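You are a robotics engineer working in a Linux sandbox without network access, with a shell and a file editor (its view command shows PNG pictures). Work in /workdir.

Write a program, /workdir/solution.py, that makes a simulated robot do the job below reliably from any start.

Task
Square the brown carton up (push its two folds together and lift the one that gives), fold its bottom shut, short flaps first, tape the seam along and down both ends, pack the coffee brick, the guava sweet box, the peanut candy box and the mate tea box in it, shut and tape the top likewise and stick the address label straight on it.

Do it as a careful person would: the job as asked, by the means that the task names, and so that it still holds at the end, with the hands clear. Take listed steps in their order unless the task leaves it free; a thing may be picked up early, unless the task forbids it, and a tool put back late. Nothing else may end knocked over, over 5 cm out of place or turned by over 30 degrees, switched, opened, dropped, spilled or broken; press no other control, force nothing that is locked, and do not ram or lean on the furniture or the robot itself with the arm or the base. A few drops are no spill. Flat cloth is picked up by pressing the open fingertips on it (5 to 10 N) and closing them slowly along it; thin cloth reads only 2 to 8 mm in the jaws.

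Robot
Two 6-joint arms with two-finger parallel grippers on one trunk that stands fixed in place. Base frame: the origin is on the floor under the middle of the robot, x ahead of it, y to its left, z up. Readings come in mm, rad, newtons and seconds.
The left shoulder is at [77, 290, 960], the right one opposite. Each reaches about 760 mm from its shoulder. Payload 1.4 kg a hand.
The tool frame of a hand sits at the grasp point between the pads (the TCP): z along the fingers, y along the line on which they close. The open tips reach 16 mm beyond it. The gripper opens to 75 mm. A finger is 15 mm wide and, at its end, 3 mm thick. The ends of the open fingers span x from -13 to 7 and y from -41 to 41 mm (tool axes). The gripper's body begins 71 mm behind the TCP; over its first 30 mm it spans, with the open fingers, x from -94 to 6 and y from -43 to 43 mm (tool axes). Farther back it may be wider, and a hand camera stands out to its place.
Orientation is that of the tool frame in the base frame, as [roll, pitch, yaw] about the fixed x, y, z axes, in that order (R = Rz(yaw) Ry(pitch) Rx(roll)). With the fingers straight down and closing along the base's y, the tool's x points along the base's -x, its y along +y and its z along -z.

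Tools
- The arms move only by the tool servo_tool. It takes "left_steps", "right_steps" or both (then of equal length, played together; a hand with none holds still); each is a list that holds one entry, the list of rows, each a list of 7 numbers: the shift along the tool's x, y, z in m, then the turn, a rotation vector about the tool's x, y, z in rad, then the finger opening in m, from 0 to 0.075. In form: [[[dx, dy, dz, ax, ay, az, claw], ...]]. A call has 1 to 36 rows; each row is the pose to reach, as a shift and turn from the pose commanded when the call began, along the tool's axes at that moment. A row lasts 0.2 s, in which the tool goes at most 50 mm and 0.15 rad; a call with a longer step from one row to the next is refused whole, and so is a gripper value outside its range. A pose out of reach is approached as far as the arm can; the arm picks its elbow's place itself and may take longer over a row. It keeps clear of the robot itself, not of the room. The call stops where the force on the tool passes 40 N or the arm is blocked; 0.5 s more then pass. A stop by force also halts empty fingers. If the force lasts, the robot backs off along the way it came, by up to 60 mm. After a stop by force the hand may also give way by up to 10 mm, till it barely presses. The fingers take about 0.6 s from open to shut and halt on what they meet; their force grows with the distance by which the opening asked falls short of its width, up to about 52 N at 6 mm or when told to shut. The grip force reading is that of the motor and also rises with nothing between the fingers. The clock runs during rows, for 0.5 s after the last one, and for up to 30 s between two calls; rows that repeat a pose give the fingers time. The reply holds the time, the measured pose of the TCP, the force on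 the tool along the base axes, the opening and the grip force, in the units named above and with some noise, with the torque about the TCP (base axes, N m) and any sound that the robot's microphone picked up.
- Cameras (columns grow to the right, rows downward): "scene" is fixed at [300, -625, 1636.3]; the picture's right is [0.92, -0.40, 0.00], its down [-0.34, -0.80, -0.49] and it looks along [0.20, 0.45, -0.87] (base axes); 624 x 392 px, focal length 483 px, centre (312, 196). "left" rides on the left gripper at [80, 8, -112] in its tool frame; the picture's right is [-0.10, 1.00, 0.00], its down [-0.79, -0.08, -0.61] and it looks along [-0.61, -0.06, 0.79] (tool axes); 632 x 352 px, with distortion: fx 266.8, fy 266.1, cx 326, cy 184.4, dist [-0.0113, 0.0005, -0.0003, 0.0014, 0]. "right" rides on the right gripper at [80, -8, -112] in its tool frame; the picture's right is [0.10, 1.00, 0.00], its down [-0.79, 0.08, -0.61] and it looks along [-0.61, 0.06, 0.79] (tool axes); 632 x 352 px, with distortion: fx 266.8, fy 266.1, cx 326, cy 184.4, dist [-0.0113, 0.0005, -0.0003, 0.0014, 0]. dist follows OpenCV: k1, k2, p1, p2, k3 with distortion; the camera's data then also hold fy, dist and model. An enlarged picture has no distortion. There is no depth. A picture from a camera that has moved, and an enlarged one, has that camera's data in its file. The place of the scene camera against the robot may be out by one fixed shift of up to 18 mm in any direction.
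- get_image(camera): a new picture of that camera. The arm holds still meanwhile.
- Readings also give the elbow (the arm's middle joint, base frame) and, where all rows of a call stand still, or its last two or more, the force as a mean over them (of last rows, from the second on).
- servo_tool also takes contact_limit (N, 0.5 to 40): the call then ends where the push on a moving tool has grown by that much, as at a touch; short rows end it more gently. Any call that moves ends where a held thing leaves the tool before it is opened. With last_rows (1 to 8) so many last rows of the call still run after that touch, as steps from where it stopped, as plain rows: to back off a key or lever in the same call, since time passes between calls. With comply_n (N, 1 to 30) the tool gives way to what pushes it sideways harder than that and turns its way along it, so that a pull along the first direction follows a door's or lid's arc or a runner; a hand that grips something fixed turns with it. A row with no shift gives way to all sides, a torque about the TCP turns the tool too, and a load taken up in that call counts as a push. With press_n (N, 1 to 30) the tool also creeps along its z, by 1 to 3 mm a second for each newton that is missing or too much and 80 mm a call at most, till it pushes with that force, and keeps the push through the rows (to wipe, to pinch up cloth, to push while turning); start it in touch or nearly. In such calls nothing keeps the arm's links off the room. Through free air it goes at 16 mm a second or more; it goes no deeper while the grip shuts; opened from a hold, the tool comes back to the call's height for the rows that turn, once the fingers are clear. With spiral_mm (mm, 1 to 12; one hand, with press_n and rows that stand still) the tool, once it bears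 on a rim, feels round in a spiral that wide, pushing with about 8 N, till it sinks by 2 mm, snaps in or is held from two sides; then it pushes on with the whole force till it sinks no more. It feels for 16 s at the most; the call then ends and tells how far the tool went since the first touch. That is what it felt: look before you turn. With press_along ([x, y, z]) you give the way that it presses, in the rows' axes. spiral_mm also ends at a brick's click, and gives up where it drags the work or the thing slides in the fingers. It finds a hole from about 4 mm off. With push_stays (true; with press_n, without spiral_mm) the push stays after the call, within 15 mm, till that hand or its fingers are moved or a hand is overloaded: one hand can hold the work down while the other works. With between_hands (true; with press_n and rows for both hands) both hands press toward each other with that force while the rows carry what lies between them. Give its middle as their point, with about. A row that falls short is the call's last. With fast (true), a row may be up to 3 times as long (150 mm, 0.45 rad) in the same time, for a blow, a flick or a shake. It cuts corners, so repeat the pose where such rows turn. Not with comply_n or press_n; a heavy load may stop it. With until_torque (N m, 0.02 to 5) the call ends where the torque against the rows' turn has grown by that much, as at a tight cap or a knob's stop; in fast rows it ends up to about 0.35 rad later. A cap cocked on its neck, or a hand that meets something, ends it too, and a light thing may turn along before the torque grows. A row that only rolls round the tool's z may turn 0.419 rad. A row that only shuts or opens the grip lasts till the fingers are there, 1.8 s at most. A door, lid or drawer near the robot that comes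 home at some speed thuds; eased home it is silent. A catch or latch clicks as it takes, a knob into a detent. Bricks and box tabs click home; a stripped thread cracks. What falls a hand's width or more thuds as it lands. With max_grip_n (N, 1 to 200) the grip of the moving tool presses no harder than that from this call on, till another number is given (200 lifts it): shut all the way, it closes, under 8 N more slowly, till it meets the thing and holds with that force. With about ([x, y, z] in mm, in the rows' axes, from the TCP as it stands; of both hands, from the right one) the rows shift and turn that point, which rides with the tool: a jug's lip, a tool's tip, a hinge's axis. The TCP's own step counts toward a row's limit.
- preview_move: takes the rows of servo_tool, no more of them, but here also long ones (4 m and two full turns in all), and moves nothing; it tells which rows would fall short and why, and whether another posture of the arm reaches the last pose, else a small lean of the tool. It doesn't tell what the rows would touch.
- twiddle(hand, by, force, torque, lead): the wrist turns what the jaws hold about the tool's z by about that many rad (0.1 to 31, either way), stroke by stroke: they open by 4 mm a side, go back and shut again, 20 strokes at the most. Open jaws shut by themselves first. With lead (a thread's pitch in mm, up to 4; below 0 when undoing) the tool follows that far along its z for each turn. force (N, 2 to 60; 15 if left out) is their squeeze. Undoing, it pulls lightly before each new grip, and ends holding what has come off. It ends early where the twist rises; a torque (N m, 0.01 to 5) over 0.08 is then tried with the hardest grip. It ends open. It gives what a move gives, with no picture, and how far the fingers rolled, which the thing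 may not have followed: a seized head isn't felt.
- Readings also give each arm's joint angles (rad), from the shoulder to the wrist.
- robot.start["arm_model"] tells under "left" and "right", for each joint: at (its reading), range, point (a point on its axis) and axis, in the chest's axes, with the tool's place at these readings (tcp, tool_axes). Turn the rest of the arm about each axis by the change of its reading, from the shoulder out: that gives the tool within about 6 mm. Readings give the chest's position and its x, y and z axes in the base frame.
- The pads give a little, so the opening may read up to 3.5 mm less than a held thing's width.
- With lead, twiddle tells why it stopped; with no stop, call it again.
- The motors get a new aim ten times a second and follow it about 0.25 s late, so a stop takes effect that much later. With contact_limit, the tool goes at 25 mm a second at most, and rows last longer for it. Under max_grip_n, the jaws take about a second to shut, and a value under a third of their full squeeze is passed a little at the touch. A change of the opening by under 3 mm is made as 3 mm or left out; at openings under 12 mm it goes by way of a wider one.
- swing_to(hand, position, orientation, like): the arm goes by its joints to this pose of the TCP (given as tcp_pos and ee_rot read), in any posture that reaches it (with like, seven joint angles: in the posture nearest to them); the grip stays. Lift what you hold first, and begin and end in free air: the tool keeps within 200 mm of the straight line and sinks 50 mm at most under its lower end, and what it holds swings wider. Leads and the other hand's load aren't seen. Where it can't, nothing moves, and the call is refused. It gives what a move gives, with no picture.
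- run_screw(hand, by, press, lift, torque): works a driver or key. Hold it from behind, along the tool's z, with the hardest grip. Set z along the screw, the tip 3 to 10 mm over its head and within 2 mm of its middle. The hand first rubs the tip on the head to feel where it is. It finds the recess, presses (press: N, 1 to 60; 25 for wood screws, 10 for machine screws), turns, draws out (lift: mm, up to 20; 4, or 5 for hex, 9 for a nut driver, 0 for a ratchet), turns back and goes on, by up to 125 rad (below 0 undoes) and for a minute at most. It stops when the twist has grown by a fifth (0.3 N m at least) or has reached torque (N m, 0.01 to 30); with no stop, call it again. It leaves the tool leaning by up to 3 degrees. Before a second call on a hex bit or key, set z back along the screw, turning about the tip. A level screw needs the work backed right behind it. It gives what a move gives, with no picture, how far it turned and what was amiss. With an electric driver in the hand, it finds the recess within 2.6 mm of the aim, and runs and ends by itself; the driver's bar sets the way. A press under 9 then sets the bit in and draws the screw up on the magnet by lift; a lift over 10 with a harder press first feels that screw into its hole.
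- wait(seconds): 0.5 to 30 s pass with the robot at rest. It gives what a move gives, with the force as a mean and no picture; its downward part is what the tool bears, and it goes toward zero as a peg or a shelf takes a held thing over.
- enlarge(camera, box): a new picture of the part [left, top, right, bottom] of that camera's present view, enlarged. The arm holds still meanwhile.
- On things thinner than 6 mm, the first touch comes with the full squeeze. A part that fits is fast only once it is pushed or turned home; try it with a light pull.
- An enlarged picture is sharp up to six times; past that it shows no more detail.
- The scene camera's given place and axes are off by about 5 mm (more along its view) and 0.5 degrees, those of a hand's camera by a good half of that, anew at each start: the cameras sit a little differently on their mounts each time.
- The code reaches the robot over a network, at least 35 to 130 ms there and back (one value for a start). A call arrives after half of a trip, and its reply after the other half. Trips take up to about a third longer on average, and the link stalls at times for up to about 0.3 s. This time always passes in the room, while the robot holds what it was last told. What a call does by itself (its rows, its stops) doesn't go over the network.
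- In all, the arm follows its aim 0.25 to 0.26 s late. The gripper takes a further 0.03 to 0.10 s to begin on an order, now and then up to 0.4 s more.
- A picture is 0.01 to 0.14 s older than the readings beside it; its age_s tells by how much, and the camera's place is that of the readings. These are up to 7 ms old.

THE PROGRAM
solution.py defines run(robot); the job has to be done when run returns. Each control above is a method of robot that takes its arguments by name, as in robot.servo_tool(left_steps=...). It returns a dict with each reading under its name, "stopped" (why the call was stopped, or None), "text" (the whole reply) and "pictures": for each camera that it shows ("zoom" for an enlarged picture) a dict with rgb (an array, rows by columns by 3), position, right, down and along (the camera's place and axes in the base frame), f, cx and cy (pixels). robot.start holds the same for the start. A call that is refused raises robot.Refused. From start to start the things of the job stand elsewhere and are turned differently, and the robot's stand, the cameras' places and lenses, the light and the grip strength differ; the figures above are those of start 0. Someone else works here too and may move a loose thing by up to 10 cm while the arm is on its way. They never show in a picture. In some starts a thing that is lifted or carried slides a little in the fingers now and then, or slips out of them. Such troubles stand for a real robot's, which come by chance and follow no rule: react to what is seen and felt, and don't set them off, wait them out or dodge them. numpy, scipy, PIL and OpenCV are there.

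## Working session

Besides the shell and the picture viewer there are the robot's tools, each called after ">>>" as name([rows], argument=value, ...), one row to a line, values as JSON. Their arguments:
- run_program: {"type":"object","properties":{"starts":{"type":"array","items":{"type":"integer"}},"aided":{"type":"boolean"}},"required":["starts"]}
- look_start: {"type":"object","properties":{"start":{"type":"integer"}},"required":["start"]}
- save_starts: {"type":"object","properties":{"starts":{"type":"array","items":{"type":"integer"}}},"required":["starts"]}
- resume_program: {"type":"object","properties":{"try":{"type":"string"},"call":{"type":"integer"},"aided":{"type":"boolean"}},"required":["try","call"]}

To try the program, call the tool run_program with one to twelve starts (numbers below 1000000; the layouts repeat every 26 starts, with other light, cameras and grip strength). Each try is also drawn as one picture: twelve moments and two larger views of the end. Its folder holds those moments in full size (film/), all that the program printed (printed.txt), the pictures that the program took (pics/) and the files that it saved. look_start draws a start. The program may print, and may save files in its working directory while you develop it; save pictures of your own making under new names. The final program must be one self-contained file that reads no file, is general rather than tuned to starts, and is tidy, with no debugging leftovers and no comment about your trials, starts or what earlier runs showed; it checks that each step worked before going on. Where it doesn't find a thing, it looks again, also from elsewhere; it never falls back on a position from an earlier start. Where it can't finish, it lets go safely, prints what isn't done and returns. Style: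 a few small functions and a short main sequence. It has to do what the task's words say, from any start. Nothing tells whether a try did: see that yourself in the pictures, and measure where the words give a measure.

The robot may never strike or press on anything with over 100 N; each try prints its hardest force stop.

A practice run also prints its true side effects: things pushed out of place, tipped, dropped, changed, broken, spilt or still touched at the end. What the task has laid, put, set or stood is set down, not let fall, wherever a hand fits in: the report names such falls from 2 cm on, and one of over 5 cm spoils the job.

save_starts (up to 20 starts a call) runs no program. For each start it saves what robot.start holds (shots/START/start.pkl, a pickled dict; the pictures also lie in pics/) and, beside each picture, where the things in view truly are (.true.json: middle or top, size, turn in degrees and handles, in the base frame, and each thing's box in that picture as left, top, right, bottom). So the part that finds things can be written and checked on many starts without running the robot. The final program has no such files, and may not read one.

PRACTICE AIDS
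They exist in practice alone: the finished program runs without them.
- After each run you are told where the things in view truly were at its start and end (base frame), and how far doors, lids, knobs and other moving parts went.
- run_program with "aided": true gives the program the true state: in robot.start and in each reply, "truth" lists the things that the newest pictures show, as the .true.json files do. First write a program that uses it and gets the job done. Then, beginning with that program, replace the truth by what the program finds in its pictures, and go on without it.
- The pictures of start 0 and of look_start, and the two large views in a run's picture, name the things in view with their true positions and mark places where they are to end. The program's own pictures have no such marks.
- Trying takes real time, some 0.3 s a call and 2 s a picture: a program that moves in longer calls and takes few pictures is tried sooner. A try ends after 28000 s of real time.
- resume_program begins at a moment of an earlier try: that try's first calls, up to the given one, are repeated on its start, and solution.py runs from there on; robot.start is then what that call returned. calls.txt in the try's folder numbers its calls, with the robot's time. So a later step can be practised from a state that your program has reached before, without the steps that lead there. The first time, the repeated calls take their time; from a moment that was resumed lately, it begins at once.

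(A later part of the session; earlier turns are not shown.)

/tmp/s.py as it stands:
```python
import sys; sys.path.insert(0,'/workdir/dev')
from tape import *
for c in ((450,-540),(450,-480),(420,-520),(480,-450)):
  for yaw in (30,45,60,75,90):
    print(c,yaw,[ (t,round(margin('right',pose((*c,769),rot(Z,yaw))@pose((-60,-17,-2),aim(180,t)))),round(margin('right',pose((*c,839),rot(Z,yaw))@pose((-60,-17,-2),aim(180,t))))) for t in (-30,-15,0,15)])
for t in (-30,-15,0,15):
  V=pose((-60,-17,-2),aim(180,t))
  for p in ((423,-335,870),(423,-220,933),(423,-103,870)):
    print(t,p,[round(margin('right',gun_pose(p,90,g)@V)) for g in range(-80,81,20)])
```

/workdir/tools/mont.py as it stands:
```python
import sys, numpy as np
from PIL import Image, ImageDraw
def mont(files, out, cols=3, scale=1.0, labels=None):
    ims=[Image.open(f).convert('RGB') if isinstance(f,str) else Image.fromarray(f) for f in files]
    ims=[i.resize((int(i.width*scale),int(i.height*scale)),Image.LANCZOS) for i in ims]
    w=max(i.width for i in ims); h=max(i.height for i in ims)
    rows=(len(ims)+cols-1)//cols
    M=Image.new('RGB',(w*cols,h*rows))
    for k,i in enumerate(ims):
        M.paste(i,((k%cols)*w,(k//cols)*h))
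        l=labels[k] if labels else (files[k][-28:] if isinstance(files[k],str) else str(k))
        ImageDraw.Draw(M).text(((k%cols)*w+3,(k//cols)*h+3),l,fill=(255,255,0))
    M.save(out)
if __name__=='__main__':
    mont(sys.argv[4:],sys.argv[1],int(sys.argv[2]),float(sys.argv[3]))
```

View /workdir/runs/101_start47/film.png

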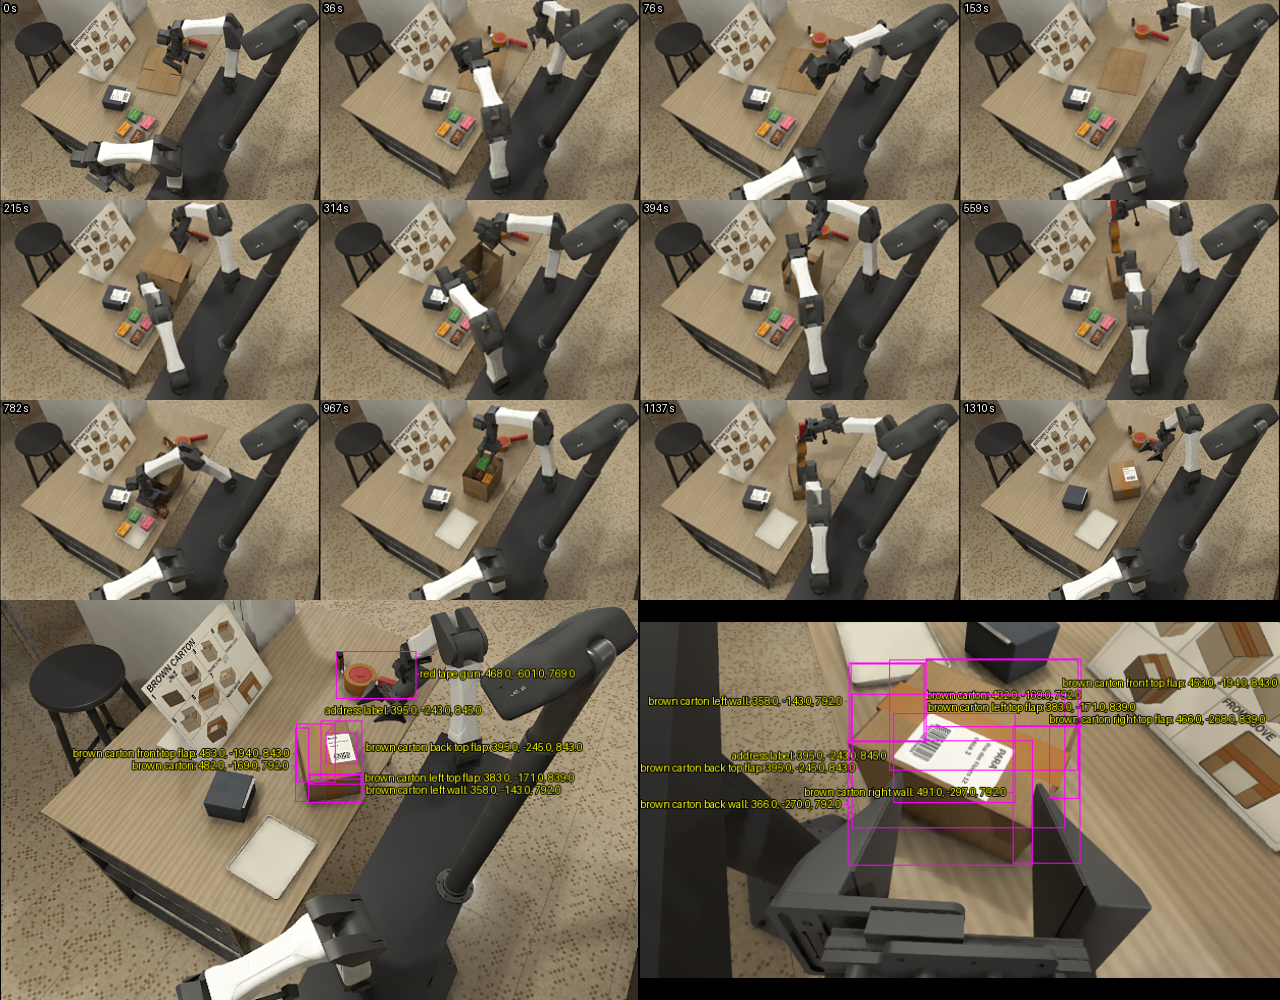

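>>> run_program(starts=[57,60,62,66,68,70,74,75], aided=true)

```text
start 57: the program ran to its end; ended at 1385 s after 554 calls; force stops 1, the hardest at 41 N; side effects: none; picture: runs/102_start57/film.png
truly, at the start (base frame, mm): brown carton middle [428.0, -220.0, 742.0], turned -88.0 degrees; coffee brick middle [322.0, 60.0, 764.0], turned -88.0 degrees; brown carton inside top [383.0, -222.0, 818.0], turned -88.0 degrees; guava sweet box middle [322.0, -40.0, 761.0], turned -93.0 degrees; peanut candy box middle [408.0, 60.0, 763.0], turned -91.0 degrees; mate tea box middle [408.0, -40.0, 764.0], turned -87.0 degrees; address label middle [522.0, 0.0, 815.0], turned -90.0 degrees; brown carton left bottom flap middle [342.0, -198.0, 748.0], turned to 0.0 degrees (shut 90.0, open 0.0); brown carton front bottom flap middle [339.0, -224.0, 742.0], turned to 0.0 degrees (shut 90.0, open 0.0); brown carton left wall middle [427.0, -195.0, 748.0], turned to 2.0 degrees (shut 90.0, open 0.0); brown carton back bottom flap middle [344.0, -373.0, 751.0], turned to 0.0 degrees (shut 90.0, open 0.0); brown carton back wall middle [433.0, -370.0, 751.0], turned to 178.0 degrees (shut 90.0, open 0.0); brown carton left top flap middle [512.0, -192.0, 748.0], turned to 0.0 degrees (shut 90.0, open 0.0); brown carton front top flap middle [516.0, -217.0, 742.0], turned to 0.0 degrees (shut 90.0, open 0.0); brown carton back top flap middle [522.0, -367.0, 751.0], turned to 0.0 degrees (shut 90.0, open 0.0); pantry tray middle [365.0, 10.0, 746.0], turned -90.0 degrees
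truly, at the end (base frame, mm): brown carton middle [484.0, -188.0, 792.0], turned -48.0 degrees; address label middle [403.0, -264.0, 845.0], turned -139.0 degrees; brown carton back top flap middle [399.0, -266.0, 843.0], turned to 90.3 degrees (shut 90.0, open 0.0); brown carton back wall middle [370.0, -291.0, 792.0], turned to 90.6 degrees (shut 90.0, open 0.0); brown carton right top flap middle [469.0, -287.0, 839.0], turned to 89.9 degrees (shut 90.0, open 0.0); brown carton left top flap middle [385.0, -192.0, 839.0], turned to 89.9 degrees (shut 90.0, open 0.0); brown carton front top flap middle [455.0, -213.0, 843.0], turned to 90.2 degrees (shut 90.0, open 0.0); brown carton right wall middle [495.0, -316.0, 792.0], turned to 89.4 degrees (shut 90.0, open 0.0); brown carton left wall middle [359.0, -164.0, 792.0], turned to 89.4 degrees (shut 90.0, open 0.0); red tape gun middle [437.0, -600.0, 769.0], turned -1.0 degrees; pantry tray middle [365.0, 10.0, 746.0], turned -90.0 degrees; label feeder middle [555.0, 0.0, 777.0], turned -90.0 degrees
truly, parts that move: brown carton left bottom flap turns from 90 (shut) to 0 (open) degrees: 0 at the start, 0 to 130.3 on the way, 89.7 at the end; brown carton front bottom flap turns from 90 (shut) to 0 (open) degrees: 0 at the start, -1.5 to 90.3 on the way, 90.2 at the end; brown carton left wall turns from 90 (shut) to 0 (open) degrees: 2 at the start, 2 to 135 on the way, 89.4 at the end; brown carton back bottom flap turns from 90 (shut) to 0 (open) degrees: 0 at the start, -12.4 to 90.3 on the way, 90.2 at the end; brown carton back wall turns from 90 (shut) to 0 (open) degrees: 178 at the start, 45 to 178 on the way, 90.6 at the end; brown carton left top flap turns from 90 (shut) to 0 (open) degrees: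 0 at the start, -1.2 to 111.4 on the way, 89.9 at the end; brown carton front top flap turns from 90 (shut) to 0 (open) degrees: 0 at the start, -12.2 to 90.3 on the way, 90.2 at the end; brown carton back top flap turns from 90 (shut) to 0 (open) degrees: 0 at the start, -1.1 to 90.3 on the way, 90.3 at the end

start 60: the program ran to its end; ended at 1496 s after 584 calls; force stops 0; side effects: none; picture: runs/102_start60/film.png
truly, at the start (base frame, mm): brown carton middle [368.0, -245.0, 742.0], turned -102.0 degrees; coffee brick middle [416.0, 25.0, 764.0], turned 174.0 degrees; brown carton inside top [324.0, -235.0, 818.0], turned -102.0 degrees; guava sweet box middle [317.0, 38.0, 761.0], turned 169.0 degrees; peanut candy box middle [405.0, -60.0, 763.0], turned 171.0 degrees; mate tea box middle [305.0, -47.0, 764.0], turned 175.0 degrees; address label middle [526.0, -43.0, 815.0], turned -83.0 degrees; brown carton back wall middle [337.0, -391.0, 751.0], turned to 178.0 degrees (shut 90.0, open 0.0); brown carton back top flap middle [423.0, -410.0, 751.0], turned to 0.0 degrees (shut 90.0, open 0.0); brown carton right wall middle [331.0, -416.0, 744.0], turned to 2.0 degrees (shut 90.0, open 0.0); brown carton right top flap middle [414.0, -433.0, 744.0], turned to -0.0 degrees (shut 90.0, open 0.0); brown carton back bottom flap middle [250.0, -373.0, 751.0], turned to 0.0 degrees (shut 90.0, open 0.0); brown carton right bottom flap middle [248.0, -398.0, 744.0], turned to -0.0 degrees (shut 90.0, open 0.0); brown carton left wall middle [373.0, -220.0, 748.0], turned to 2.0 degrees (shut 90.0, open 0.0); brown carton front top flap middle [455.0, -263.0, 742.0], turned to 0.0 degrees (shut 90.0, open 0.0); pantry tray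 middle [361.0, -11.0, 746.0], turned 172.0 degrees
truly, at the end (base frame, mm): brown carton middle [484.0, -199.0, 792.0], turned -48.0 degrees; address label middle [402.0, -277.0, 845.0], turned -138.0 degrees; brown carton back top flap middle [399.0, -278.0, 843.0], turned to 90.2 degrees (shut 90.0, open 0.0); brown carton back wall middle [371.0, -304.0, 792.0], turned to 90.4 degrees (shut 90.0, open 0.0); brown carton right top flap middle [470.0, -299.0, 839.0], turned to 89.9 degrees (shut 90.0, open 0.0); brown carton left top flap middle [385.0, -204.0, 839.0], turned to 89.9 degrees (shut 90.0, open 0.0); brown carton front top flap middle [456.0, -225.0, 843.0], turned to 90.2 degrees (shut 90.0, open 0.0); brown carton right wall middle [496.0, -327.0, 792.0], turned to 89.6 degrees (shut 90.0, open 0.0); brown carton left wall middle [359.0, -176.0, 792.0], turned to 89.6 degrees (shut 90.0, open 0.0); red tape gun middle [449.0, -578.0, 769.0], turned -6.0 degrees; pantry tray middle [361.0, -11.0, 746.0], turned 172.0 degrees; label feeder middle [559.0, -39.0, 777.0], turned -83.0 degrees
truly, parts that move: brown carton back wall turns from 90 (shut) to 0 (open) degrees: 178 at the start, 45 to 178 on the way, 90.4 at the end; brown carton back top flap turns from 90 (shut) to 0 (open) degrees: 0 at the start, -4 to 90.3 on the way, 90.2 at the end; brown carton right wall turns from 90 (shut) to 0 (open) degrees: 2 at the start, 2 to 135 on the way, 89.6 at the end; brown carton right top flap turns from 90 (shut) to 0 (open) degrees: -0 at the start, -0 to 119.5 on the way, 89.9 at the end; brown carton back bottom flap turns from 90 (shut) to 0 (open) degrees: 0 at the start, -11.9 to 90.3 on the way, 90 at the end; brown carton right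 bottom flap turns from 90 (shut) to 0 (open) degrees: -0 at the start, -0.2 to 130 on the way, 89.7 at the end; brown carton left wall turns from 90 (shut) to 0 (open) degrees: 2 at the start, 2 to 135 on the way, 89.6 at the end; brown carton front top flap turns from 90 (shut) to 0 (open) degrees: 0 at the start, -12.2 to 90.3 on the way, 90.2 at the end

start 62: the program ran to its end; ended at 1544 s after 608 calls; force stops 0; side effects: none; picture: runs/102_start62/film.png
truly, at the start (base frame, mm): brown carton middle [394.0, -170.0, 742.0], turned -98.0 degrees; coffee brick middle [339.0, 158.0, 764.0], turned -101.0 degrees; brown carton inside top [350.0, -164.0, 818.0], turned -98.0 degrees; guava sweet box middle [316.0, 60.0, 761.0], turned -106.0 degrees; peanut candy box middle [422.0, 139.0, 763.0], turned -104.0 degrees; mate tea box middle [400.0, 41.0, 764.0], turned -100.0 degrees; address label middle [526.0, 20.0, 815.0], turned -90.0 degrees; pantry tray middle [369.0, 99.0, 746.0], turned -103.0 degrees; brown carton left bottom flap middle [314.0, -134.0, 748.0], turned to 0.0 degrees (shut 90.0, open 0.0); brown carton front bottom flap middle [306.0, -158.0, 742.0], turned to 0.0 degrees (shut 90.0, open 0.0); brown carton back bottom flap middle [285.0, -306.0, 751.0], turned to 0.0 degrees (shut 90.0, open 0.0); brown carton left wall middle [398.0, -146.0, 748.0], turned to 2.0 degrees (shut 90.0, open 0.0); brown carton right bottom flap middle [286.0, -332.0, 744.0], turned to -0.0 degrees (shut 90.0, open 0.0); brown carton back wall middle [373.0, -319.0, 751.0], turned to 178.0 degrees (shut 90.0, open 0.0); label feeder middle [559.0, 19.0, 777.0], turned -90.0 degrees; brown carton right wall middle [370.0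, -344.0, 744.0], turned to 2.0 degrees (shut 90.0, open 0.0)
truly, at the end (base frame, mm): brown carton middle [480.0, -156.0, 792.0], turned -48.0 degrees; address label middle [396.0, -239.0, 845.0], turned -139.0 degrees; brown carton back top flap middle [396.0, -235.0, 843.0], turned to 90.2 degrees (shut 90.0, open 0.0); brown carton back wall middle [367.0, -260.0, 792.0], turned to 90.5 degrees (shut 90.0, open 0.0); brown carton right top flap middle [466.0, -255.0, 839.0], turned to 89.9 degrees (shut 90.0, open 0.0); brown carton left top flap middle [381.0, -161.0, 839.0], turned to 89.9 degrees (shut 90.0, open 0.0); brown carton front top flap middle [452.0, -182.0, 843.0], turned to 90.2 degrees (shut 90.0, open 0.0); brown carton right wall middle [492.0, -283.0, 792.0], turned to 89.5 degrees (shut 90.0, open 0.0); brown carton left wall middle [355.0, -133.0, 792.0], turned to 89.5 degrees (shut 90.0, open 0.0); red tape gun middle [420.0, -597.0, 769.0], turned 17.0 degrees; label feeder middle [559.0, 19.0, 777.0], turned -90.0 degrees
truly, parts that move: brown carton left bottom flap turns from 90 (shut) to 0 (open) degrees: 0 at the start, 0 to 130 on the way, 89.7 at the end; brown carton front bottom flap turns from 90 (shut) to 0 (open) degrees: 0 at the start, -1.5 to 90.3 on the way, 90.2 at the end; brown carton back bottom flap turns from 90 (shut) to 0 (open) degrees: 0 at the start, -11.9 to 90.3 on the way, 90.1 at the end; brown carton left wall turns from 90 (shut) to 0 (open) degrees: 2 at the start, 2 to 135 on the way, 89.5 at the end; brown carton right bottom flap turns from 90 (shut) to 0 (open) degrees: -0 at the start, -0 to 131.7 on the way, 89.7 at the end; brown carton back wall turns from 90 (shut) to 0 (open) degrees: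 178 at the start, 45 to 178 on the way, 90.5 at the end; brown carton right wall turns from 90 (shut) to 0 (open) degrees: 2 at the start, 2 to 135 on the way, 89.5 at the end; brown carton left top flap turns from 90 (shut) to 0 (open) degrees: 0 at the start, -1.6 to 112.3 on the way, 89.9 at the end
Once more, as the fold didn't give.
Once more, as the peanut candy box is no longer where it was.

start 66: the program ran to its end; ended at 1469 s after 597 calls; force stops 0; side effects: none; picture: runs/102_start66/film.png
truly, at the start (base frame, mm): brown carton middle [510.0, -250.0, 742.0], turned -90.0 degrees; coffee brick middle [422.0, 60.0, 764.0], turned -88.0 degrees; brown carton inside top [465.0, -250.0, 818.0], turned -90.0 degrees; guava sweet box middle [422.0, -40.0, 761.0], turned -93.0 degrees; peanut candy box middle [508.0, 60.0, 763.0], turned -91.0 degrees; mate tea box middle [508.0, -40.0, 764.0], turned -87.0 degrees; address label middle [622.0, 0.0, 815.0], turned -90.0 degrees; brown carton left bottom flap middle [425.0, -225.0, 748.0], turned to 0.0 degrees (shut 90.0, open 0.0); brown carton front bottom flap middle [421.0, -250.0, 742.0], turned to 0.0 degrees (shut 90.0, open 0.0); brown carton left wall middle [510.0, -225.0, 748.0], turned to 2.0 degrees (shut 90.0, open 0.0); brown carton back bottom flap middle [421.0, -400.0, 751.0], turned to 0.0 degrees (shut 90.0, open 0.0); pantry tray middle [465.0, 10.0, 746.0], turned -90.0 degrees; brown carton back wall middle [510.0, -400.0, 751.0], turned to 178.0 degrees (shut 90.0, open 0.0); brown carton left top flap middle [595.0, -225.0, 748.0], turned to 0.0 degrees (shut 90.0, open 0.0); brown carton front top flap middle [599.0, -250.0, 742.0], turned to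 0.0 degrees (shut 90.0, open 0.0); brown carton back top flap middle [599.0, -400.0, 751.0], turned to 0.0 degrees (shut 90.0, open 0.0)
truly, at the end (base frame, mm): brown carton middle [480.0, -190.0, 792.0], turned -49.0 degrees; guava sweet box middle [425.0, -183.0, 764.0], turned 130.0 degrees; address label middle [387.0, -272.0, 845.0], turned -141.0 degrees; brown carton back top flap middle [392.0, -265.0, 843.0], turned to 90.2 degrees (shut 90.0, open 0.0); brown carton back wall middle [363.0, -290.0, 792.0], turned to 90.1 degrees (shut 90.0, open 0.0); brown carton right top flap middle [463.0, -288.0, 839.0], turned to 89.9 degrees (shut 90.0, open 0.0); brown carton left top flap middle [380.0, -192.0, 839.0], turned to 89.9 degrees (shut 90.0, open 0.0); brown carton front top flap middle [451.0, -215.0, 843.0], turned to 90.2 degrees (shut 90.0, open 0.0); brown carton right wall middle [488.0, -317.0, 792.0], turned to 89.9 degrees (shut 90.0, open 0.0); brown carton left wall middle [355.0, -163.0, 792.0], turned to 89.9 degrees (shut 90.0, open 0.0); red tape gun middle [537.0, -600.0, 769.0], turned 1.0 degrees; pantry tray middle [465.0, 10.0, 746.0], turned -90.0 degrees
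truly, parts that move: brown carton left bottom flap turns from 90 (shut) to 0 (open) degrees: 0 at the start, 0 to 124.6 on the way, 89.7 at the end; brown carton front bottom flap turns from 90 (shut) to 0 (open) degrees: 0 at the start, -1.5 to 90.3 on the way, 90 at the end; brown carton left wall turns from 90 (shut) to 0 (open) degrees: 2 at the start, 2 to 135 on the way, 89.9 at the end; brown carton back bottom flap turns from 90 (shut) to 0 (open) degrees: 0 at the start, -11.3 to 90.3 on the way, 90 at the end; brown carton back wall turns from 90 (shut) to 0 (open) degrees: 178 at the start, 45 to 178 on the way, 90.1 at the end; brown carton left top flap turns from 90 (shut) to 0 (open) degrees: 0 at the start, -3.8 to 112 on the way, 89.9 at the end; brown carton front top flap turns from 90 (shut) to 0 (open) degrees: 0 at the start, -13 to 90.3 on the way, 90.2 at the end; brown carton back top flap turns from 90 (shut) to 0 (open) degrees: 0 at the start, -0.7 to 90.3 on the way, 90.2 at the end

start 68: the program ran to its end; ended at 1872 s after 775 calls; force stops 0; side effects: none; picture: runs/102_start68/film.png
truly, at the start (base frame, mm): brown carton middle [454.0, -233.0, 742.0], turned -110.0 degrees; coffee brick middle [383.0, 108.0, 764.0], turned -88.0 degrees; brown carton inside top [412.0, -217.0, 818.0], turned -110.0 degrees; guava sweet box middle [383.0, 8.0, 761.0], turned -93.0 degrees; peanut candy box middle [469.0, 109.0, 763.0], turned -91.0 degrees; mate tea box middle [469.0, 9.0, 764.0], turned -87.0 degrees; address label middle [562.0, 61.0, 815.0], turned -84.0 degrees; pantry tray middle [426.0, 58.0, 746.0], turned -90.0 degrees; brown carton left bottom flap middle [383.0, -180.0, 748.0], turned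 to 0.0 degrees (shut 90.0, open 0.0); brown carton front bottom flap middle [371.0, -202.0, 742.0], turned to 0.0 degrees (shut 90.0, open 0.0); brown carton left wall middle [463.0, -209.0, 748.0], turned to 2.0 degrees (shut 90.0, open 0.0); label feeder middle [594.0, 65.0, 777.0], turned -84.0 degrees; brown carton back bottom flap middle [319.0, -343.0, 751.0], turned to 0.0 degrees (shut 90.0, open 0.0); brown carton right bottom flap middle [314.0, -368.0, 744.0], turned to -0.0 degrees (shut 90.0, open 0.0); brown carton back wall middle [402.0, -374.0, 751.0], turned to 178.0 degrees (shut 90.0, open 0.0); brown carton left top flap middle [542.0, -238.0, 748.0], turned to 0.0 degrees (shut 90.0, open 0.0)
truly, at the end (base frame, mm): brown carton middle [484.0, -159.0, 792.0], turned -49.0 degrees; coffee brick middle [478.0, -53.0, 760.0], turned -95.0 degrees; address label middle [395.0, -233.0, 845.0], turned -140.0 degrees; brown carton back top flap middle [397.0, -235.0, 843.0], turned to 90.3 degrees (shut 90.0, open 0.0); brown carton back wall middle [368.0, -259.0, 792.0], turned to 90.2 degrees (shut 90.0, open 0.0); brown carton right top flap middle [468.0, -258.0, 839.0], turned to 89.9 degrees (shut 90.0, open 0.0); brown carton right wall middle [492.0, -287.0, 792.0], turned to 89.8 degrees (shut 90.0, open 0.0); brown carton left top flap middle [385.0, -161.0, 839.0], turned to 89.9 degrees (shut 90.0, open 0.0); brown carton front top flap middle [455.0, -184.0, 843.0], turned to 90.2 degrees (shut 90.0, open 0.0); brown carton left wall middle [360.0, -132.0, 792.0], turned to 89.8 degrees (shut 90.0, open 0.0); red tape gun middle [497.0, -588.0, 769.0], turned 8.0 degrees
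truly, parts that move: brown carton left bottom flap turns from 90 (shut) to 0 (open) degrees: 0 at the start, 0 to 126.9 on the way, 89.7 at the end; brown carton front bottom flap turns from 90 (shut) to 0 (open) degrees: 0 at the start, -1.5 to 90.3 on the way, 90.1 at the end; brown carton left wall turns from 90 (shut) to 0 (open) degrees: 2 at the start, 2 to 135 on the way, 89.8 at the end; brown carton back bottom flap turns from 90 (shut) to 0 (open) degrees: 0 at the start, -11.7 to 90.3 on the way, 90 at the end; brown carton right bottom flap turns from 90 (shut) to 0 (open) degrees: -0 at the start, -0.1 to 129.2 on the way, 89.7 at the end; brown carton back wall turns from 90 (shut) to 0 (open) degrees: 178 at the start, 45 to 178 on the way, 90.2 at the end; brown carton left top flap turns from 90 (shut) to 0 (open) degrees: 0 at the start, -0.6 to 110 on the way, 89.9 at the end; brown carton right wall turns from 90 (shut) to 0 (open) degrees: 2 at the start, 2 to 135 on the way, 89.8 at the end
Once more, as the tape gun slipped out of the fingers.
Once more, as the fingers didn't get hold of the peanut candy box.
Once more, as the mate tea box slipped out of the fingers.

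start 70: the program ran to its end; ended at 1889 s after 746 calls; force stops 0; side effects: none; picture: runs/102_start70/film.png
truly, at the start (base frame, mm): brown carton middle [411.0, -346.0, 742.0], turned 20.0 degrees; coffee brick middle [377.0, -12.0, 764.0], turned 9.0 degrees; brown carton inside top [427.0, -388.0, 818.0], turned 20.0 degrees; guava sweet box middle [476.0, 0.0, 761.0], turned 4.0 degrees; peanut candy box middle [366.0, 74.0, 763.0], turned 6.0 degrees; mate tea box middle [466.0, 86.0, 764.0], turned 10.0 degrees; address label middle [572.0, 0.0, 815.0], turned -90.0 degrees; brown carton left wall middle [388.0, -355.0, 748.0], turned to 2.0 degrees (shut 90.0, open 0.0); brown carton left top flap middle [358.0, -275.0, 748.0], turned to 0.0 degrees (shut 90.0, open 0.0); brown carton front top flap middle [381.0, -263.0, 742.0], turned to 0.0 degrees (shut 90.0, open 0.0); brown carton left bottom flap middle [417.0, -435.0, 748.0], turned to 0.0 degrees (shut 90.0, open 0.0); brown carton front bottom flap middle [442.0, -430.0, 742.0], turned to 0.0 degrees (shut 90.0, open 0.0); brown carton back wall middle [552.0, -294.0, 751.0], turned to 178.0 degrees (shut 90.0, open 0.0); brown carton back top flap middle [521.0, -211.0, 751.0], turned to 0.0 degrees (shut 90.0, open 0.0); red tape gun middle [459.0, -558.0, 769.0], turned -4.0 degrees; brown carton back bottom flap middle [583.0, -378.0, 751.0], turned to 0.0 degrees (shut 90.0, open 0.0)
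truly, at the end (base frame, mm): brown carton middle [482.0, -165.0, 792.0], turned -48.0 degrees; address label middle [397.0, -242.0, 845.0], turned -140.0 degrees; brown carton back top flap middle [396.0, -242.0, 843.0], turned to 90.2 degrees (shut 90.0, open 0.0); brown carton back wall middle [367.0, -267.0, 792.0], turned to 90.1 degrees (shut 90.0, open 0.0); brown carton right top flap middle [467.0, -264.0, 839.0], turned to 89.9 degrees (shut 90.0, open 0.0); brown carton left top flap middle [383.0, -168.0, 839.0], turned to 89.9 degrees (shut 90.0, open 0.0); brown carton front top flap middle [454.0, -190.0, 843.0], turned to 90.2 degrees (shut 90.0, open 0.0); brown carton right wall middle [492.0, -292.0, 792.0], turned to 89.9 degrees (shut 90.0, open 0.0); brown carton left wall middle [357.0, -140.0, 792.0], turned to 89.9 degrees (shut 90.0, open 0.0); brown carton left bottom flap middle [383.0, -168.0, 745.0], turned to 89.7 degrees (shut 90.0, open 0.0); red tape gun middle [454.0, -558.0, 769.0], turned -3.0 degrees; pantry tray middle [421.0, 37.0, 746.0], turned 7.0 degrees; label feeder middle [605.0, 0.0, 777.0], turned -90.0 degrees
truly, parts that move: brown carton left wall turns from 90 (shut) to 0 (open) degrees: 2 at the start, 2 to 135 on the way, 89.9 at the end; brown carton left top flap turns from 90 (shut) to 0 (open) degrees: 0 at the start, -5.4 to 112.9 on the way, 89.9 at the end; brown carton front top flap turns from 90 (shut) to 0 (open) degrees: 0 at the start, -12.8 to 90.3 on the way, 90.2 at the end; brown carton left bottom flap turns from 90 (shut) to 0 (open) degrees: 0 at the start, -1.6 to 120.5 on the way, 89.7 at the end; brown carton front bottom flap turns from 90 (shut) to 0 (open) degrees: 0 at the start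, -1.5 to 90.3 on the way, 90.1 at the end; brown carton back wall turns from 90 (shut) to 0 (open) degrees: 178 at the start, 45 to 178 on the way, 90.1 at the end; brown carton back top flap turns from 90 (shut) to 0 (open) degrees: 0 at the start, -0.1 to 90.3 on the way, 90.2 at the end; brown carton back bottom flap turns from 90 (shut) to 0 (open) degrees: 0 at the start, -11.9 to 90.3 on the way, 90 at the end
Once more, as the tape gun slipped out of the fingers.

start 74: the program ran to its end; ended at 1466 s after 595 calls; force stops 0; side effects: none; picture: runs/102_start74/film.png
truly, at the start (base frame, mm): brown carton middle [535.0, -241.0, 742.0], turned -89.0 degrees; coffee brick middle [412.0, -51.0, 764.0], turned 12.0 degrees; brown carton inside top [491.0, -242.0, 818.0], turned -89.0 degrees; guava sweet box middle [511.0, -34.0, 761.0], turned 7.0 degrees; peanut candy box middle [397.0, 34.0, 763.0], turned 9.0 degrees; mate tea box middle [496.0, 51.0, 764.0], turned 13.0 degrees; address label middle [615.0, -17.0, 815.0], turned -93.0 degrees; brown carton left bottom flap middle [450.0, -217.0, 748.0], turned to 0.0 degrees (shut 90.0, open 0.0); brown carton front bottom flap middle [446.0, -242.0, 742.0], turned to 0.0 degrees (shut 90.0, open 0.0); brown carton left wall middle [535.0, -216.0, 748.0], turned to 2.0 degrees (shut 90.0, open 0.0); brown carton back bottom flap middle [449.0, -392.0, 751.0], turned to 0.0 degrees (shut 90.0, open 0.0); pantry tray middle [454.0, 0.0, 746.0], turned 10.0 degrees; brown carton back wall middle [538.0, -391.0, 751.0], turned to 178.0 degrees (shut 90.0, open 0.0); brown carton left top flap middle [620.0, -214.0, 748.0], turned to 0.0 degrees (shut 90.0, open 0.0); brown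 carton front top flap middle [624.0, -239.0, 742.0], turned to 0.0 degrees (shut 90.0, open 0.0)
truly, at the end (base frame, mm): brown carton middle [480.0, -204.0, 792.0], turned -50.0 degrees; guava sweet box middle [422.0, -196.0, 764.0], turned -48.0 degrees; address label middle [388.0, -290.0, 845.0], turned -141.0 degrees; brown carton back top flap middle [392.0, -279.0, 843.0], turned to 90.2 degrees (shut 90.0, open 0.0); brown carton back wall middle [363.0, -304.0, 792.0], turned to 90.1 degrees (shut 90.0, open 0.0); brown carton right top flap middle [463.0, -302.0, 839.0], turned to 89.9 degrees (shut 90.0, open 0.0); brown carton left top flap middle [380.0, -206.0, 839.0], turned to 89.9 degrees (shut 90.0, open 0.0); brown carton front top flap middle [451.0, -229.0, 843.0], turned to 90.2 degrees (shut 90.0, open 0.0); brown carton right wall middle [488.0, -332.0, 792.0], turned to 89.9 degrees (shut 90.0, open 0.0); brown carton left wall middle [355.0, -177.0, 792.0], turned to 89.9 degrees (shut 90.0, open 0.0); red tape gun middle [525.0, -614.0, 769.0], turned 3.0 degrees; pantry tray middle [454.0, 0.0, 746.0], turned 10.0 degrees
truly, parts that move: brown carton left bottom flap turns from 90 (shut) to 0 (open) degrees: 0 at the start, -0.1 to 126.2 on the way, 89.7 at the end; brown carton front bottom flap turns from 90 (shut) to 0 (open) degrees: 0 at the start, -1.5 to 90.3 on the way, 90 at the end; brown carton left wall turns from 90 (shut) to 0 (open) degrees: 2 at the start, 2 to 135 on the way, 89.9 at the end; brown carton back bottom flap turns from 90 (shut) to 0 (open) degrees: 0 at the start, -11.9 to 90.3 on the way, 90 at the end; brown carton back wall turns from 90 (shut) to 0 (open) degrees: 178 at the start, 45 to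 178 on the way, 90.1 at the end; brown carton left top flap turns from 90 (shut) to 0 (open) degrees: 0 at the start, -0.5 to 111.4 on the way, 89.9 at the end; brown carton front top flap turns from 90 (shut) to 0 (open) degrees: 0 at the start, -12.2 to 90.3 on the way, 90.2 at the end; brown carton right bottom flap turns from 90 (shut) to 0 (open) degrees: -0 at the start, -0 to 130.6 on the way, 89.8 at the end

start 75: the program did not end by itself; ended at 105 s after 67 calls; force stops 0; side effects: none; picture: runs/102_start75/film.png
truly, at the start (base frame, mm): brown carton middle [523.0, -213.0, 742.0], turned -80.0 degrees; coffee brick middle [405.0, 68.0, 764.0], turned -85.0 degrees; brown carton inside top [479.0, -220.0, 818.0], turned -80.0 degrees; guava sweet box middle [411.0, -32.0, 761.0], turned -90.0 degrees; peanut candy box middle [491.0, 73.0, 763.0], turned -88.0 degrees; mate tea box middle [497.0, -27.0, 764.0], turned -84.0 degrees; address label middle [625.0, 72.0, 815.0], turned -100.0 degrees; brown carton left bottom flap middle [435.0, -202.0, 748.0], turned to 0.0 degrees (shut 90.0, open 0.0); brown carton front bottom flap middle [436.0, -228.0, 742.0], turned to 0.0 degrees (shut 90.0, open 0.0); brown carton left wall middle [519.0, -188.0, 748.0], turned to 2.0 degrees (shut 90.0, open 0.0); brown carton back bottom flap middle [461.0, -375.0, 751.0], turned to 0.0 degrees (shut 90.0, open 0.0); pantry tray middle [451.0, 21.0, 746.0], turned -87.0 degrees; brown carton left top flap middle [603.0, -174.0, 748.0], turned to 0.0 degrees (shut 90.0, open 0.0); brown carton back wall middle [548.0, -361.0, 751.0], turned to 178.0 degrees (shut 90.0, open 0.0); brown carton front top flap middle [611.0,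 -198.0, 742.0], turned to 0.0 degrees (shut 90.0, open 0.0); brown carton back top flap middle [636.0, -346.0, 751.0], turned to 0.0 degrees (shut 90.0, open 0.0)
truly, at the end (base frame, mm): brown carton middle [523.0, -213.0, 742.0], turned -80.0 degrees; coffee brick middle [405.0, 68.0, 764.0], turned -85.0 degrees; brown carton inside top [479.0, -220.0, 818.0], turned -80.0 degrees; guava sweet box middle [411.0, -32.0, 761.0], turned -90.0 degrees; peanut candy box middle [491.0, 73.0, 763.0], turned -88.0 degrees; mate tea box middle [497.0, -27.0, 764.0], turned -84.0 degrees; address label middle [625.0, 72.0, 815.0], turned -100.0 degrees; brown carton back bottom flap middle [461.0, -375.0, 751.0], turned to 0.0 degrees (shut 90.0, open 0.0); brown carton right bottom flap middle [469.0, -400.0, 744.0], turned to -0.0 degrees (shut 90.0, open 0.0); brown carton front bottom flap middle [436.0, -228.0, 742.0], turned to 0.0 degrees (shut 90.0, open 0.0); red tape gun middle [536.0, -539.0, 769.0], turned -15.0 degrees; brown carton left bottom flap middle [435.0, -202.0, 748.0], turned to 0.0 degrees (shut 90.0, open 0.0); brown carton back wall middle [548.0, -361.0, 751.0], turned to 178.0 degrees (shut 90.0, open 0.0)
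truly, parts that move: brown carton left bottom flap turns from 90 (shut) to 0 (open) degrees: 0 at the start, 0 to 0 on the way, 0 at the end; brown carton front bottom flap turns from 90 (shut) to 0 (open) degrees: 0 at the start, 0 to 0 on the way, 0 at the end; brown carton left wall turns from 90 (shut) to 0 (open) degrees: 2 at the start, 2 to 2 on the way, 2 at the end; brown carton back bottom flap turns from 90 (shut) to 0 (open) degrees: 0 at the start, 0 to 0 on the way, 0 at the end; brown carton left top flap turns from 90 (shut) to 0 (open) degrees: 0 at the start, 0 to 0 on the way, 0 at the end; brown carton back wall turns from 90 (shut) to 0 (open) degrees: 178 at the start, 178 to 178 on the way, 178 at the end; brown carton front top flap turns from 90 (shut) to 0 (open) degrees: 0 at the start, 0 to 0 on the way, 0 at the end; brown carton back top flap turns from 90 (shut) to 0 (open) degrees: 0 at the start, 0 to 0 on the way, 0 at the end
```

```bash
cd /workdir; ls -la runs/102_start75 | head -20; cat runs/102_start75/printed.txt | tail -5; tail -3 runs/102_start75/calls.txt; cat runs/102_start75/log.txt; dmesg 2>/dev/null | tail -3; cat /sys/fs/cgroup/memory.events /sys/fs/cgroup/memory.peak /sys/fs/cgroup/memory.max 2>/dev/null; free -m; python3 tools/s.py 102 | cut -c1-420
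```

```text
total 1776
drwxr-xr-x   4 agent agent    4096 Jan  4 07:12 .
drwxr-xr-x 160 agent agent    4096 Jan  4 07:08 ..
-rw-r--r--   1 agent agent    1345 Jan  1  1970 calls.txt
drwxr-xr-x   2 agent agent    4096 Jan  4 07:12 film
-rw-r--r--   1 agent agent 1787806 Jan  1  1970 film.png
drwxr-xr-x   2 agent agent    4096 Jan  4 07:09 pics
-rw-r--r--   1 agent agent       0 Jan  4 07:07 printed.txt
-rw-r--r--   1 agent agent     142 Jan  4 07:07 solution.py
-rw-r--r--   1 agent agent    1939 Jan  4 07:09 trace.txt
65 100.4 s servo_tool
66 100.5 s get_image
67 105.3 s servo_tool
               total        used        free      shared  buff/cache   available
Mem:            3984         359        3254          13         607        3625
Swap:              0           0           0
== 102_start57 |0@67 t.tap mg drag sq 
 # 115 square_up>open_up:1417 stopped in row 18 (right hand): the force on the tool passed its limit at 41 N (the readings are from after the stop); th ; sq |1@124 up ff ff ff ff ff |2@208 t.tap mg tape t.tap tape tape |3@286 to up |4@316 t.cof put_in p.car t.gua put_in p.car t.pea 
 # 371 pack>put_in:1883 the right forearm leant on something, up to 9 N ; 
 # 372 pack>put_in:1889 the right forearm leant on something, up to 5 N ; put_in p.car t.mat 
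 # 393 pack>put_in:1883 the right forearm leant on something, up to 13 N ; 
 # 394 pack>put_in:1889 the right forearm leant on something, up to 17 N ; 
 # 395 pack>put_in:1890 the right forearm leant on something, up to 15 N ; put_in p.car |5@400 ff ff ff |6@441 tape t.tap tape tape |7@500 t.tap mg |8@518 t.lab stick_label stick_label lb |9@554 
 real 2197 s, sim 1385 s, 554 calls ;
== 102_start60 |0@67 t.tap mg drag sq sq |1@122 up ff ff ff ff ff |2@205 t.tap mg tape t.tap tape tape |3@279 to up |4@308 t.cof bn t.cof put_in p.car t.gua put_in p.car t.pea bn t.pea put_in p.car t.mat put_in p.car |5@430 ff ff ff |6@473 
  L39@481 tape carton (424,-266,794) y-49 t0 n90 r87 f90 l90 c90 e(-4,-7,2) q38  t.tap tape tape |7@531 t.tap mg |8@548 
  L45@552 t.lab label (524,-50,815) y7 t0 e(-2,-7,0) q40  stick_label 
  L47@581 stick_label carton (424,-258,794) y-48 t0 n90 r87 f90 l90 c90 e(-4,-8,2) q39  lb |9@584 
 real 2290 s, sim 1495 s, 584 calls ;
== 102_start62 |0@67 t.tap mg drag sq <fold didn't give.> sq drag sq sq |1@151 up ff ff re ff ff ff |2@244 tape t.tap tape tape |3@300 to up |4@333 t.cof put_in p.car t.gua put_in p.car t.pea bn t.pea <peanut candy box is no longer where it was.> R.pea p.car t.pea put_in p.car t.mat 
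 # 450 pack>put_in:1883 the right forearm leant on something, up to 12 N ; 
 # 451 pack>put_in:1889 the right forearm leant on something, up to 19 N ; 
 # 452 pack>put_in:1890 the right forearm leant on something, up to 18 N ; put_in p.car |5@457 ff ff ff |6@498 tape t.tap tape tape |7@553 t.tap mg |8@570 
  L48@574 t.lab label (518,25,815) y0 t0 e(-8,6,0) q36  stick_label stick_label lb |9@608 
 real 2314 s, sim 1543 s, 608 calls ;
== 102_start66 |0@67 t.tap mg drag sq drag sq sq |1@135 up ff ff ff ff ff |2@218 t.tap mg tape t.tap tape tape |3@292 
  L20@307 to carton (429,-221,818) y-86 t90 n0 r0 f0 l0 c90 e(-2,-3,0) f+9 q39  up |4@322 t.cof 
 # 335 pack>put_in:1883 stopped in row 2 (right hand): the force on the tool changed by as much as was asked; the commanded pose now lies on the row's  ; put_in p.car t.gua put_in p.car t.pea bn t.pea 
 # 397 pack>put_in:1883 the right forearm leant on something, up to 7 N ; 
 # 398 pack>put_in:1889 the right forearm leant on something, up to 7 N ; put_in p.car t.mat bn t.mat put_in p.car |5@445 ff ff ff |6@484 tape t.tap tape tape |7@545 t.tap mg |8@562 t.lab 
  L48@572 stick_label carton (417,-245,794) y-51 t0 n90 r87 f90 l87 c90 e(-4,-7,2) q38  stick_label lb |9@597 
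 real 2268 s, sim 1469 s, 597 calls ;
== 102_start68 |0@67 t.tap mg drag sq drag sq drag sq drag sq sq |1@157 up ff ff ff ff ff |2@241 t.tap mg tape t.tap 
 # 278 tape stopped in row 8 (right hand): the held thing left the tool; the commanded pose is now the measured one ; <tape gun slipped out of the fingers.> R.tap R.tap tape mg mg t.tap mg tape t.tap tape tape |3@385 to up |4@416 re t.cof 
  L37@448 put_in coffee (443,-260,747) y-88 t0 e(-2,-4,7) q32  
  L38@452 p.car carton (380,-348,794) y-99 t0 n0 r-11 f-2 l36 c90 e(5,47,2) r-11 l+35 q22  
  L39@455 p.car carton (373,-402,794) y-99 t0 n0 r1 f-2 l-2 c90 e(-2,-7,2) q41  re t.gua 
 # 483 pack>put_in:1883 the right forearm leant on something, up to 6 N ; 
 # 484 pack>put_in:1889 the right forearm leant on something, up to 8 N ; 
 # 485 pack>put_in:1890 the right forearm leant on something, up to 7 N ; put_in p.car 
  L44@495 t.pea peanut (477,110,744) y91 t0 e(9,-3,0) q42  
 # 499 take_box>take:1208 stopped in row 7 (left hand): the force on the tool changed by as much as was asked; the commanded pose now lies on the row's ; <fingers didn't get hold of the peanut candy box.> R.pea p.car 
  L47@514 t.pea peanut (494,105,744) y89 t0 e(7,-5,0) q30  bn t.pea 
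 # 544 pack>put_in:1883 stopped in row 2 (right hand): the force on the tool changed by as much as was asked; the commanded pose now lies on the row's  ; put_in p.car 
  L52@558 t.mat mate (489,14,744) y-86 t0 e(17,1,0) q42  
  L53@561 t.mat mate (492,14,744) y-86 t0 e(20,1,0) q44  
  L54@574 bn mate (384,-7,744) y-89 t0 e(4,-9,-4) q38  
  L55@579 t.mat mate (379,-6,744) y-90 t0 e(-1,-8,-4) q35  
 # 584 put_in>take_box:1819 stopped in row 3 (right hand): the held thing left the tool; the commanded pose is now the measured one ; <mate tea box slipped out of the fingers.> R.mat p.car t.mat 
 # 612 pack>put_in:1883 the right forearm leant on something, up to 7 N ; 
 # 613 pack>put_in:1889 the right forearm leant on something, up to 8 N ; 
 # 614 pack>put_in:1890 the right forearm leant on something, up to 8 N ; put_in p.car |5@619 ff ff ff |6@658 tape t.tap tape 
  L67@718 tape carton (422,-214,794) y-50 t0 n90 r87 f90 l90 c90 e(-2,-7,2) q39  |7@718 t.tap mg |8@737 t.lab 
  L71@748 stick_label carton (421,-215,794) y-50 t0 n90 r87 f90 l90 c90 e(-3,-8,2) q41  
  L72@772 stick_label carton (423,-217,794) y-50 t0 n90 r87 f90 l90 c90 e(-4,-7,2) q40  lb |9@775 
 real 2696 s, sim 1871 s, 775 calls ;
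== 102_start70 |0@67 t.tap mg drag sq drag sq drag sq drag sq sq |1@160 up ff ff ff ff ff |2@242 t.tap mg tape t.tap 
 # 303 tape heard: thud ; 
 # 303 tape stopped in row 1 (right hand): the held thing left the tool; the commanded pose is now the measured one ; <tape gun slipped out of the fingers.> 
  L22@314 R.NOT NOT SEEN tape gun q12  
  L23@317 R.NOT NOT SEEN tape gun q12  !recover:1181 r-6 j4 
  L24@321 R.NOT NOT SEEN tape gun q14  !recover:1181 r-5 j4 R.tap tape |3@332 to up |4@362 
  L29@367 t.cof coffee (374,-11,744) y9 t0 e(-3,1,0) q23  put_in p.car t.gua bn t.gua put_in p.car t.pea 
 # 433 pack>put_in:1883 the right forearm leant on something, up to 8 N ; 
 # 434 pack>put_in:1889 the right forearm leant on something, up to 8 N ; put_in p.car t.mat bn t.mat put_in p.car |5@479 ff ff ff |6@518 
  L48@529 right_gun NOT SEEN tape LIE(0,0,-1) (460,-740,740) y124 t0 q10  
  L49@532 right_gun NOT SEEN tape LIE(0,0,-1) (456,-745,740) y123 t0 q8  
  L50@535 right_gun NOT SEEN tape LIE(0,0,-1) (453,-749,740) y123 t0 q9  right_gun right_gun right_gun right_gun t.tap 
  L56@581 right_gun tape LIE(0,-1,0) (515,-553,740) y-124 t0 e(4,10,0) y-10 q30  right_gun right_gun right_gun t.tap !put_down:1224 r-1 j4 right_gun right_gun t.tap mg tape t.tap tape tape |7@693 t.tap mg |8@711 t.lab stick_label stick_label lb |9@746 
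 real 2944 s, sim 1888 s, 746 calls ;
== 102_start74 |0@67 t.tap mg drag sq sq |1@123 up ff ff ff ff ff |2@203 
  L12@206 t.tap tape (518,-687,740) y3 t0 e(4,4,0) y3 q32  mg tape t.tap tape tape |3@282 to up |4@313 
  L20@318 t.cof coffee (424,-48,744) y12 t0 e(12,3,0) q21  
  L21@321 t.cof coffee (427,-49,744) y12 t0 e(15,2,0) q16  put_in p.car t.gua bn 
  L26@362 t.gua guava (445,-39,744) y-3 t0 e(9,2,0) q36  put_in p.car 
  L29@384 t.pea peanut (411,37,744) y10 t0 e(14,3,0) q33  
  L30@387 t.pea peanut (413,36,744) y10 t0 e(16,2,0) q32  put_in p.car t.mat bn t.mat put_in p.car |5@443 ff ff ff |6@483 
  L41@491 tape carton (414,-256,794) y-53 t0 n90 r87 f90 l87 c90 e(-7,-1,2) q32  t.tap tape tape |7@541 
  L45@545 t.tap tape (523,-606,740) y30 t0 e(11,2,0) q31  mg |8@559 t.lab stick_label stick_label lb |9@595 
 real 2233 s, sim 1466 s, 595 calls ;cat: runs/102_start75/log.txt: No such file or directory
Traceback (most recent call last):
  File "/workdir/tools/s.py", line 6, in <module>
    for l in open(d+'/log.txt'):
             ~~~~^^^^^^^^^^^^^^
FileNotFoundError: [Errno 2] No such file or directory: '/workdir/runs/102_start75/log.txt'
```

```bash
cd /workdir && grep -A9 "L3[3]" runs/102_start68/log.txt | cut -c1-150; awk '$1>=400 && $1<=447' runs/102_start68/trace.txt | cut -c1-110; cat tools/see.py | head -30
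```

```text
[400 t=950] L33 turn_over carton (408,-215,818) y-87 t90 n0 r0 f0 l0 c90 e(-3,-6,0) q40
[416 t=997] L34 turn_over>set_upright:1606 carton (393,-217,794) y-88 t0 n0 r0 f-2 l0 c90 e(-2,-5,2) q37
CK 4 call 416
[429 t=1026] L35 pack>reposition:1602 carton (403,-217,794) y-89 t0 n2 r0 f-2 l0 c90 e(-1,-5,2) q39
[434 t=1052] L36 take_box>take:1201 coffee (384,108,744) y91 t0 e(1,0,0) q38
[448 t=1078] L37 pack>put_in:1892 coffee (443,-260,747) y-88 t0 e(-2,-4,7) q32
[452 t=1092] L38 pack carton (380,-348,794) y-99 t0 n0 r-11 f-2 l36 c90 e(5,47,2) r-11 l+35 q22
[455 t=1109] L39 pack carton (373,-402,794) y-99 t0 n0 r1 f-2 l-2 c90 e(-2,-7,2) q41
[469 t=1149] L40 pack>reposition:1602 carton (429,-222,794) y-89 t0 n0 r1 f-2 l0 c90 e(-1,-6,2) q38
[474 t=1175] L41 take_box>take:1201 guava (384,9,744) y89 t0 e(0,-2,0) q34
401 t958 park:1095 |r (201,-493,930) e(1,-3,0) F(0,-1,0) w75 
402 t969 <genexpr>:1085 |l (236,-135,1071) e(-1,-1,1) F(1,0,0) w75 
403 t972 pinch:1466 |l (255,-153,903) e(-2,3,-1) F(0,0,1) w32 
404 t973 pinch:1467 |l (258,-158,905) e(1,-2,1) F(-1,1,1) w32 
405 t974 pinch:1468 |l (304,-176,896) e(2,-3,4) F(0,2,1) w32 
406 t976 pinch:1469 |l (306,-180,911) e(3,-7,19) F(0,1,3) w3 
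407 t980 stand_up:1494 |l (500,-166,912) e(4,-1,2) F(-4,2,-3) w2 
408 t982 stand_up:1495 |l (496,-168,899) e(1,-2,4) F(0,1,2) w2 
409 t983 stand_up:1497 |l (498,-168,895) e(3,-2,0) F(-2,1,1) w24 
410 t985 stand_up:1498 |l (494,-163,944) e(-1,3,-1) F(2,-2,1) w24 
411 t987 <genexpr>:1085 |l (495,-167,1020) e(0,-1,5) F(1,0,0) w24 
412 t992 set_upright:1606 |l (379,-80,994) e(0,0,-1) F(2,-2,0) w75 
413 t997 set_upright:1606 |r (354,-358,983) e(1,-2,-1) F(0,0,1) w75 
417 t1008 <genexpr>:1085 |l (472,-129,1011) e(0,0,0) F(-4,2,-2) w75 
418 t1010 pinch:1466 |l (472,-190,948) e(-1,-1,2) F(-3,2,-1) w36 
419 t1011 pinch:1468 |l (469,-190,897) e(-2,-1,-2) F(0,1,0) w36 
420 t1013 pinch:1469 |l (471,-190,897) e(0,-1,-1) F(0,0,2) w2 
421 t1014 slide:1580 |l (507,-188,898) e(-1,0,0) F(-4,2,0) w2 
422 t1016 reposition:1602 |l (504,-187,896) e(-4,0,-2) F(-2,1,0) w24 
423 t1017 reposition:1602 |l (503,-184,947) e(-6,3,0) F(3,-2,0) w24 
424 t1020 <genexpr>:1085 |l (510,-125,1011) e(1,1,0) F(0,0,-2) w24 
425 t1025 reposition:1602 |l (390,-79,995) e(0,0,-1) F(2,-1,0) w75 
426 t1026 reposition:1602 |r (365,-358,983) e(1,-2,0) F(-1,1,0) w75 
430 t1040 park:1095 |l (196,487,930) e(-4,-3,0) F(1,1,0) w75 
431 t1050 <genexpr>:1085 |r (379,112,1013) e(-1,0,1) F(-1,-3,-1) w75 
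432 t1052 take:1200 |r (381,114,819) e(-2,-5,-3) F(-1,-1,0) w72 
435 t1055 take:1206 |r (382,123,804) e(-2,1,-2) F(0,0,1) w72 
436 t1057 take:1208 |r (383,123,767) e(-1,1,0) F(-2,-3,0) w72 
437 t1060 take:1209 |r (384,126,768) e(0,5,0) F(-1,-2,1) w49 
438 t1061 take_box:1819 |r (382,124,817) e(-2,2,-1) F(1,0,-2) w49 
439 t1064 <genexpr>:1085 |r (383,120,1008) e(3,4,1) F(0,0,-1) w49 
440 t1067 put_in:1880 |r (416,-224,967) e(-3,-3,2) F(2,1,0) w48 
441 t1069 put_in:1881 |r (435,-243,814) e(-4,0,-1) F(0,0,-1) w48 
442 t1070 put_in:1882 |r (445,-239,817) e(7,3,2) F(-2,-1,-1) w48 
443 t1072 put_in:1882 |r (436,-243,815) e(-3,-1,0) F(0,0,-1) w48 
444 t1074 put_in:1883 |r (438,-246,776) e(-1,-4,6) F(0,3,8) w48 
445 t1076 put_in:1889 |r (437,-250,774) e(-2,-7,4) F(0,0,7) w58 
446 t1078 put_in:1890 |r (416,-221,965) e(-2,0,0) F(0,1,-1) w58 
"""see.py RUNDIR COLS SCALE look[:view,view]... -> view/m.png"""
import sys; sys.path.insert(0,'/workdir/dev'); sys.path.insert(0,'/workdir/tools')
from shim import *
from mont import mont
def load(d,k):
    L=pickle.load(open(f'{d}/look{int(k):03d}.pkl','rb')); L['views']=[unpack_view(v) for v in L['views']]; return L
if __name__=='__main__':
    ims=[];lab=[]
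    for a in sys.argv[4:]:
        k,_,w=a.partition(':'); V=load(sys.argv[1],k)['views']
        for i in (map(int,w.split(',')) if w else range(len(V))):
            im=V[i].rgb; f=min(632/im.shape[1],400/im.shape[0]); ims.append(cv2.resize(im,None,fx=f,fy=f,interpolation=cv2.INTER_AREA)); lab.append(f'L{k} {V[i].camera}')
    mont(ims,'/workdir/view/m.png',int(sys.argv[2]),float(sys.argv[3]),lab)
```

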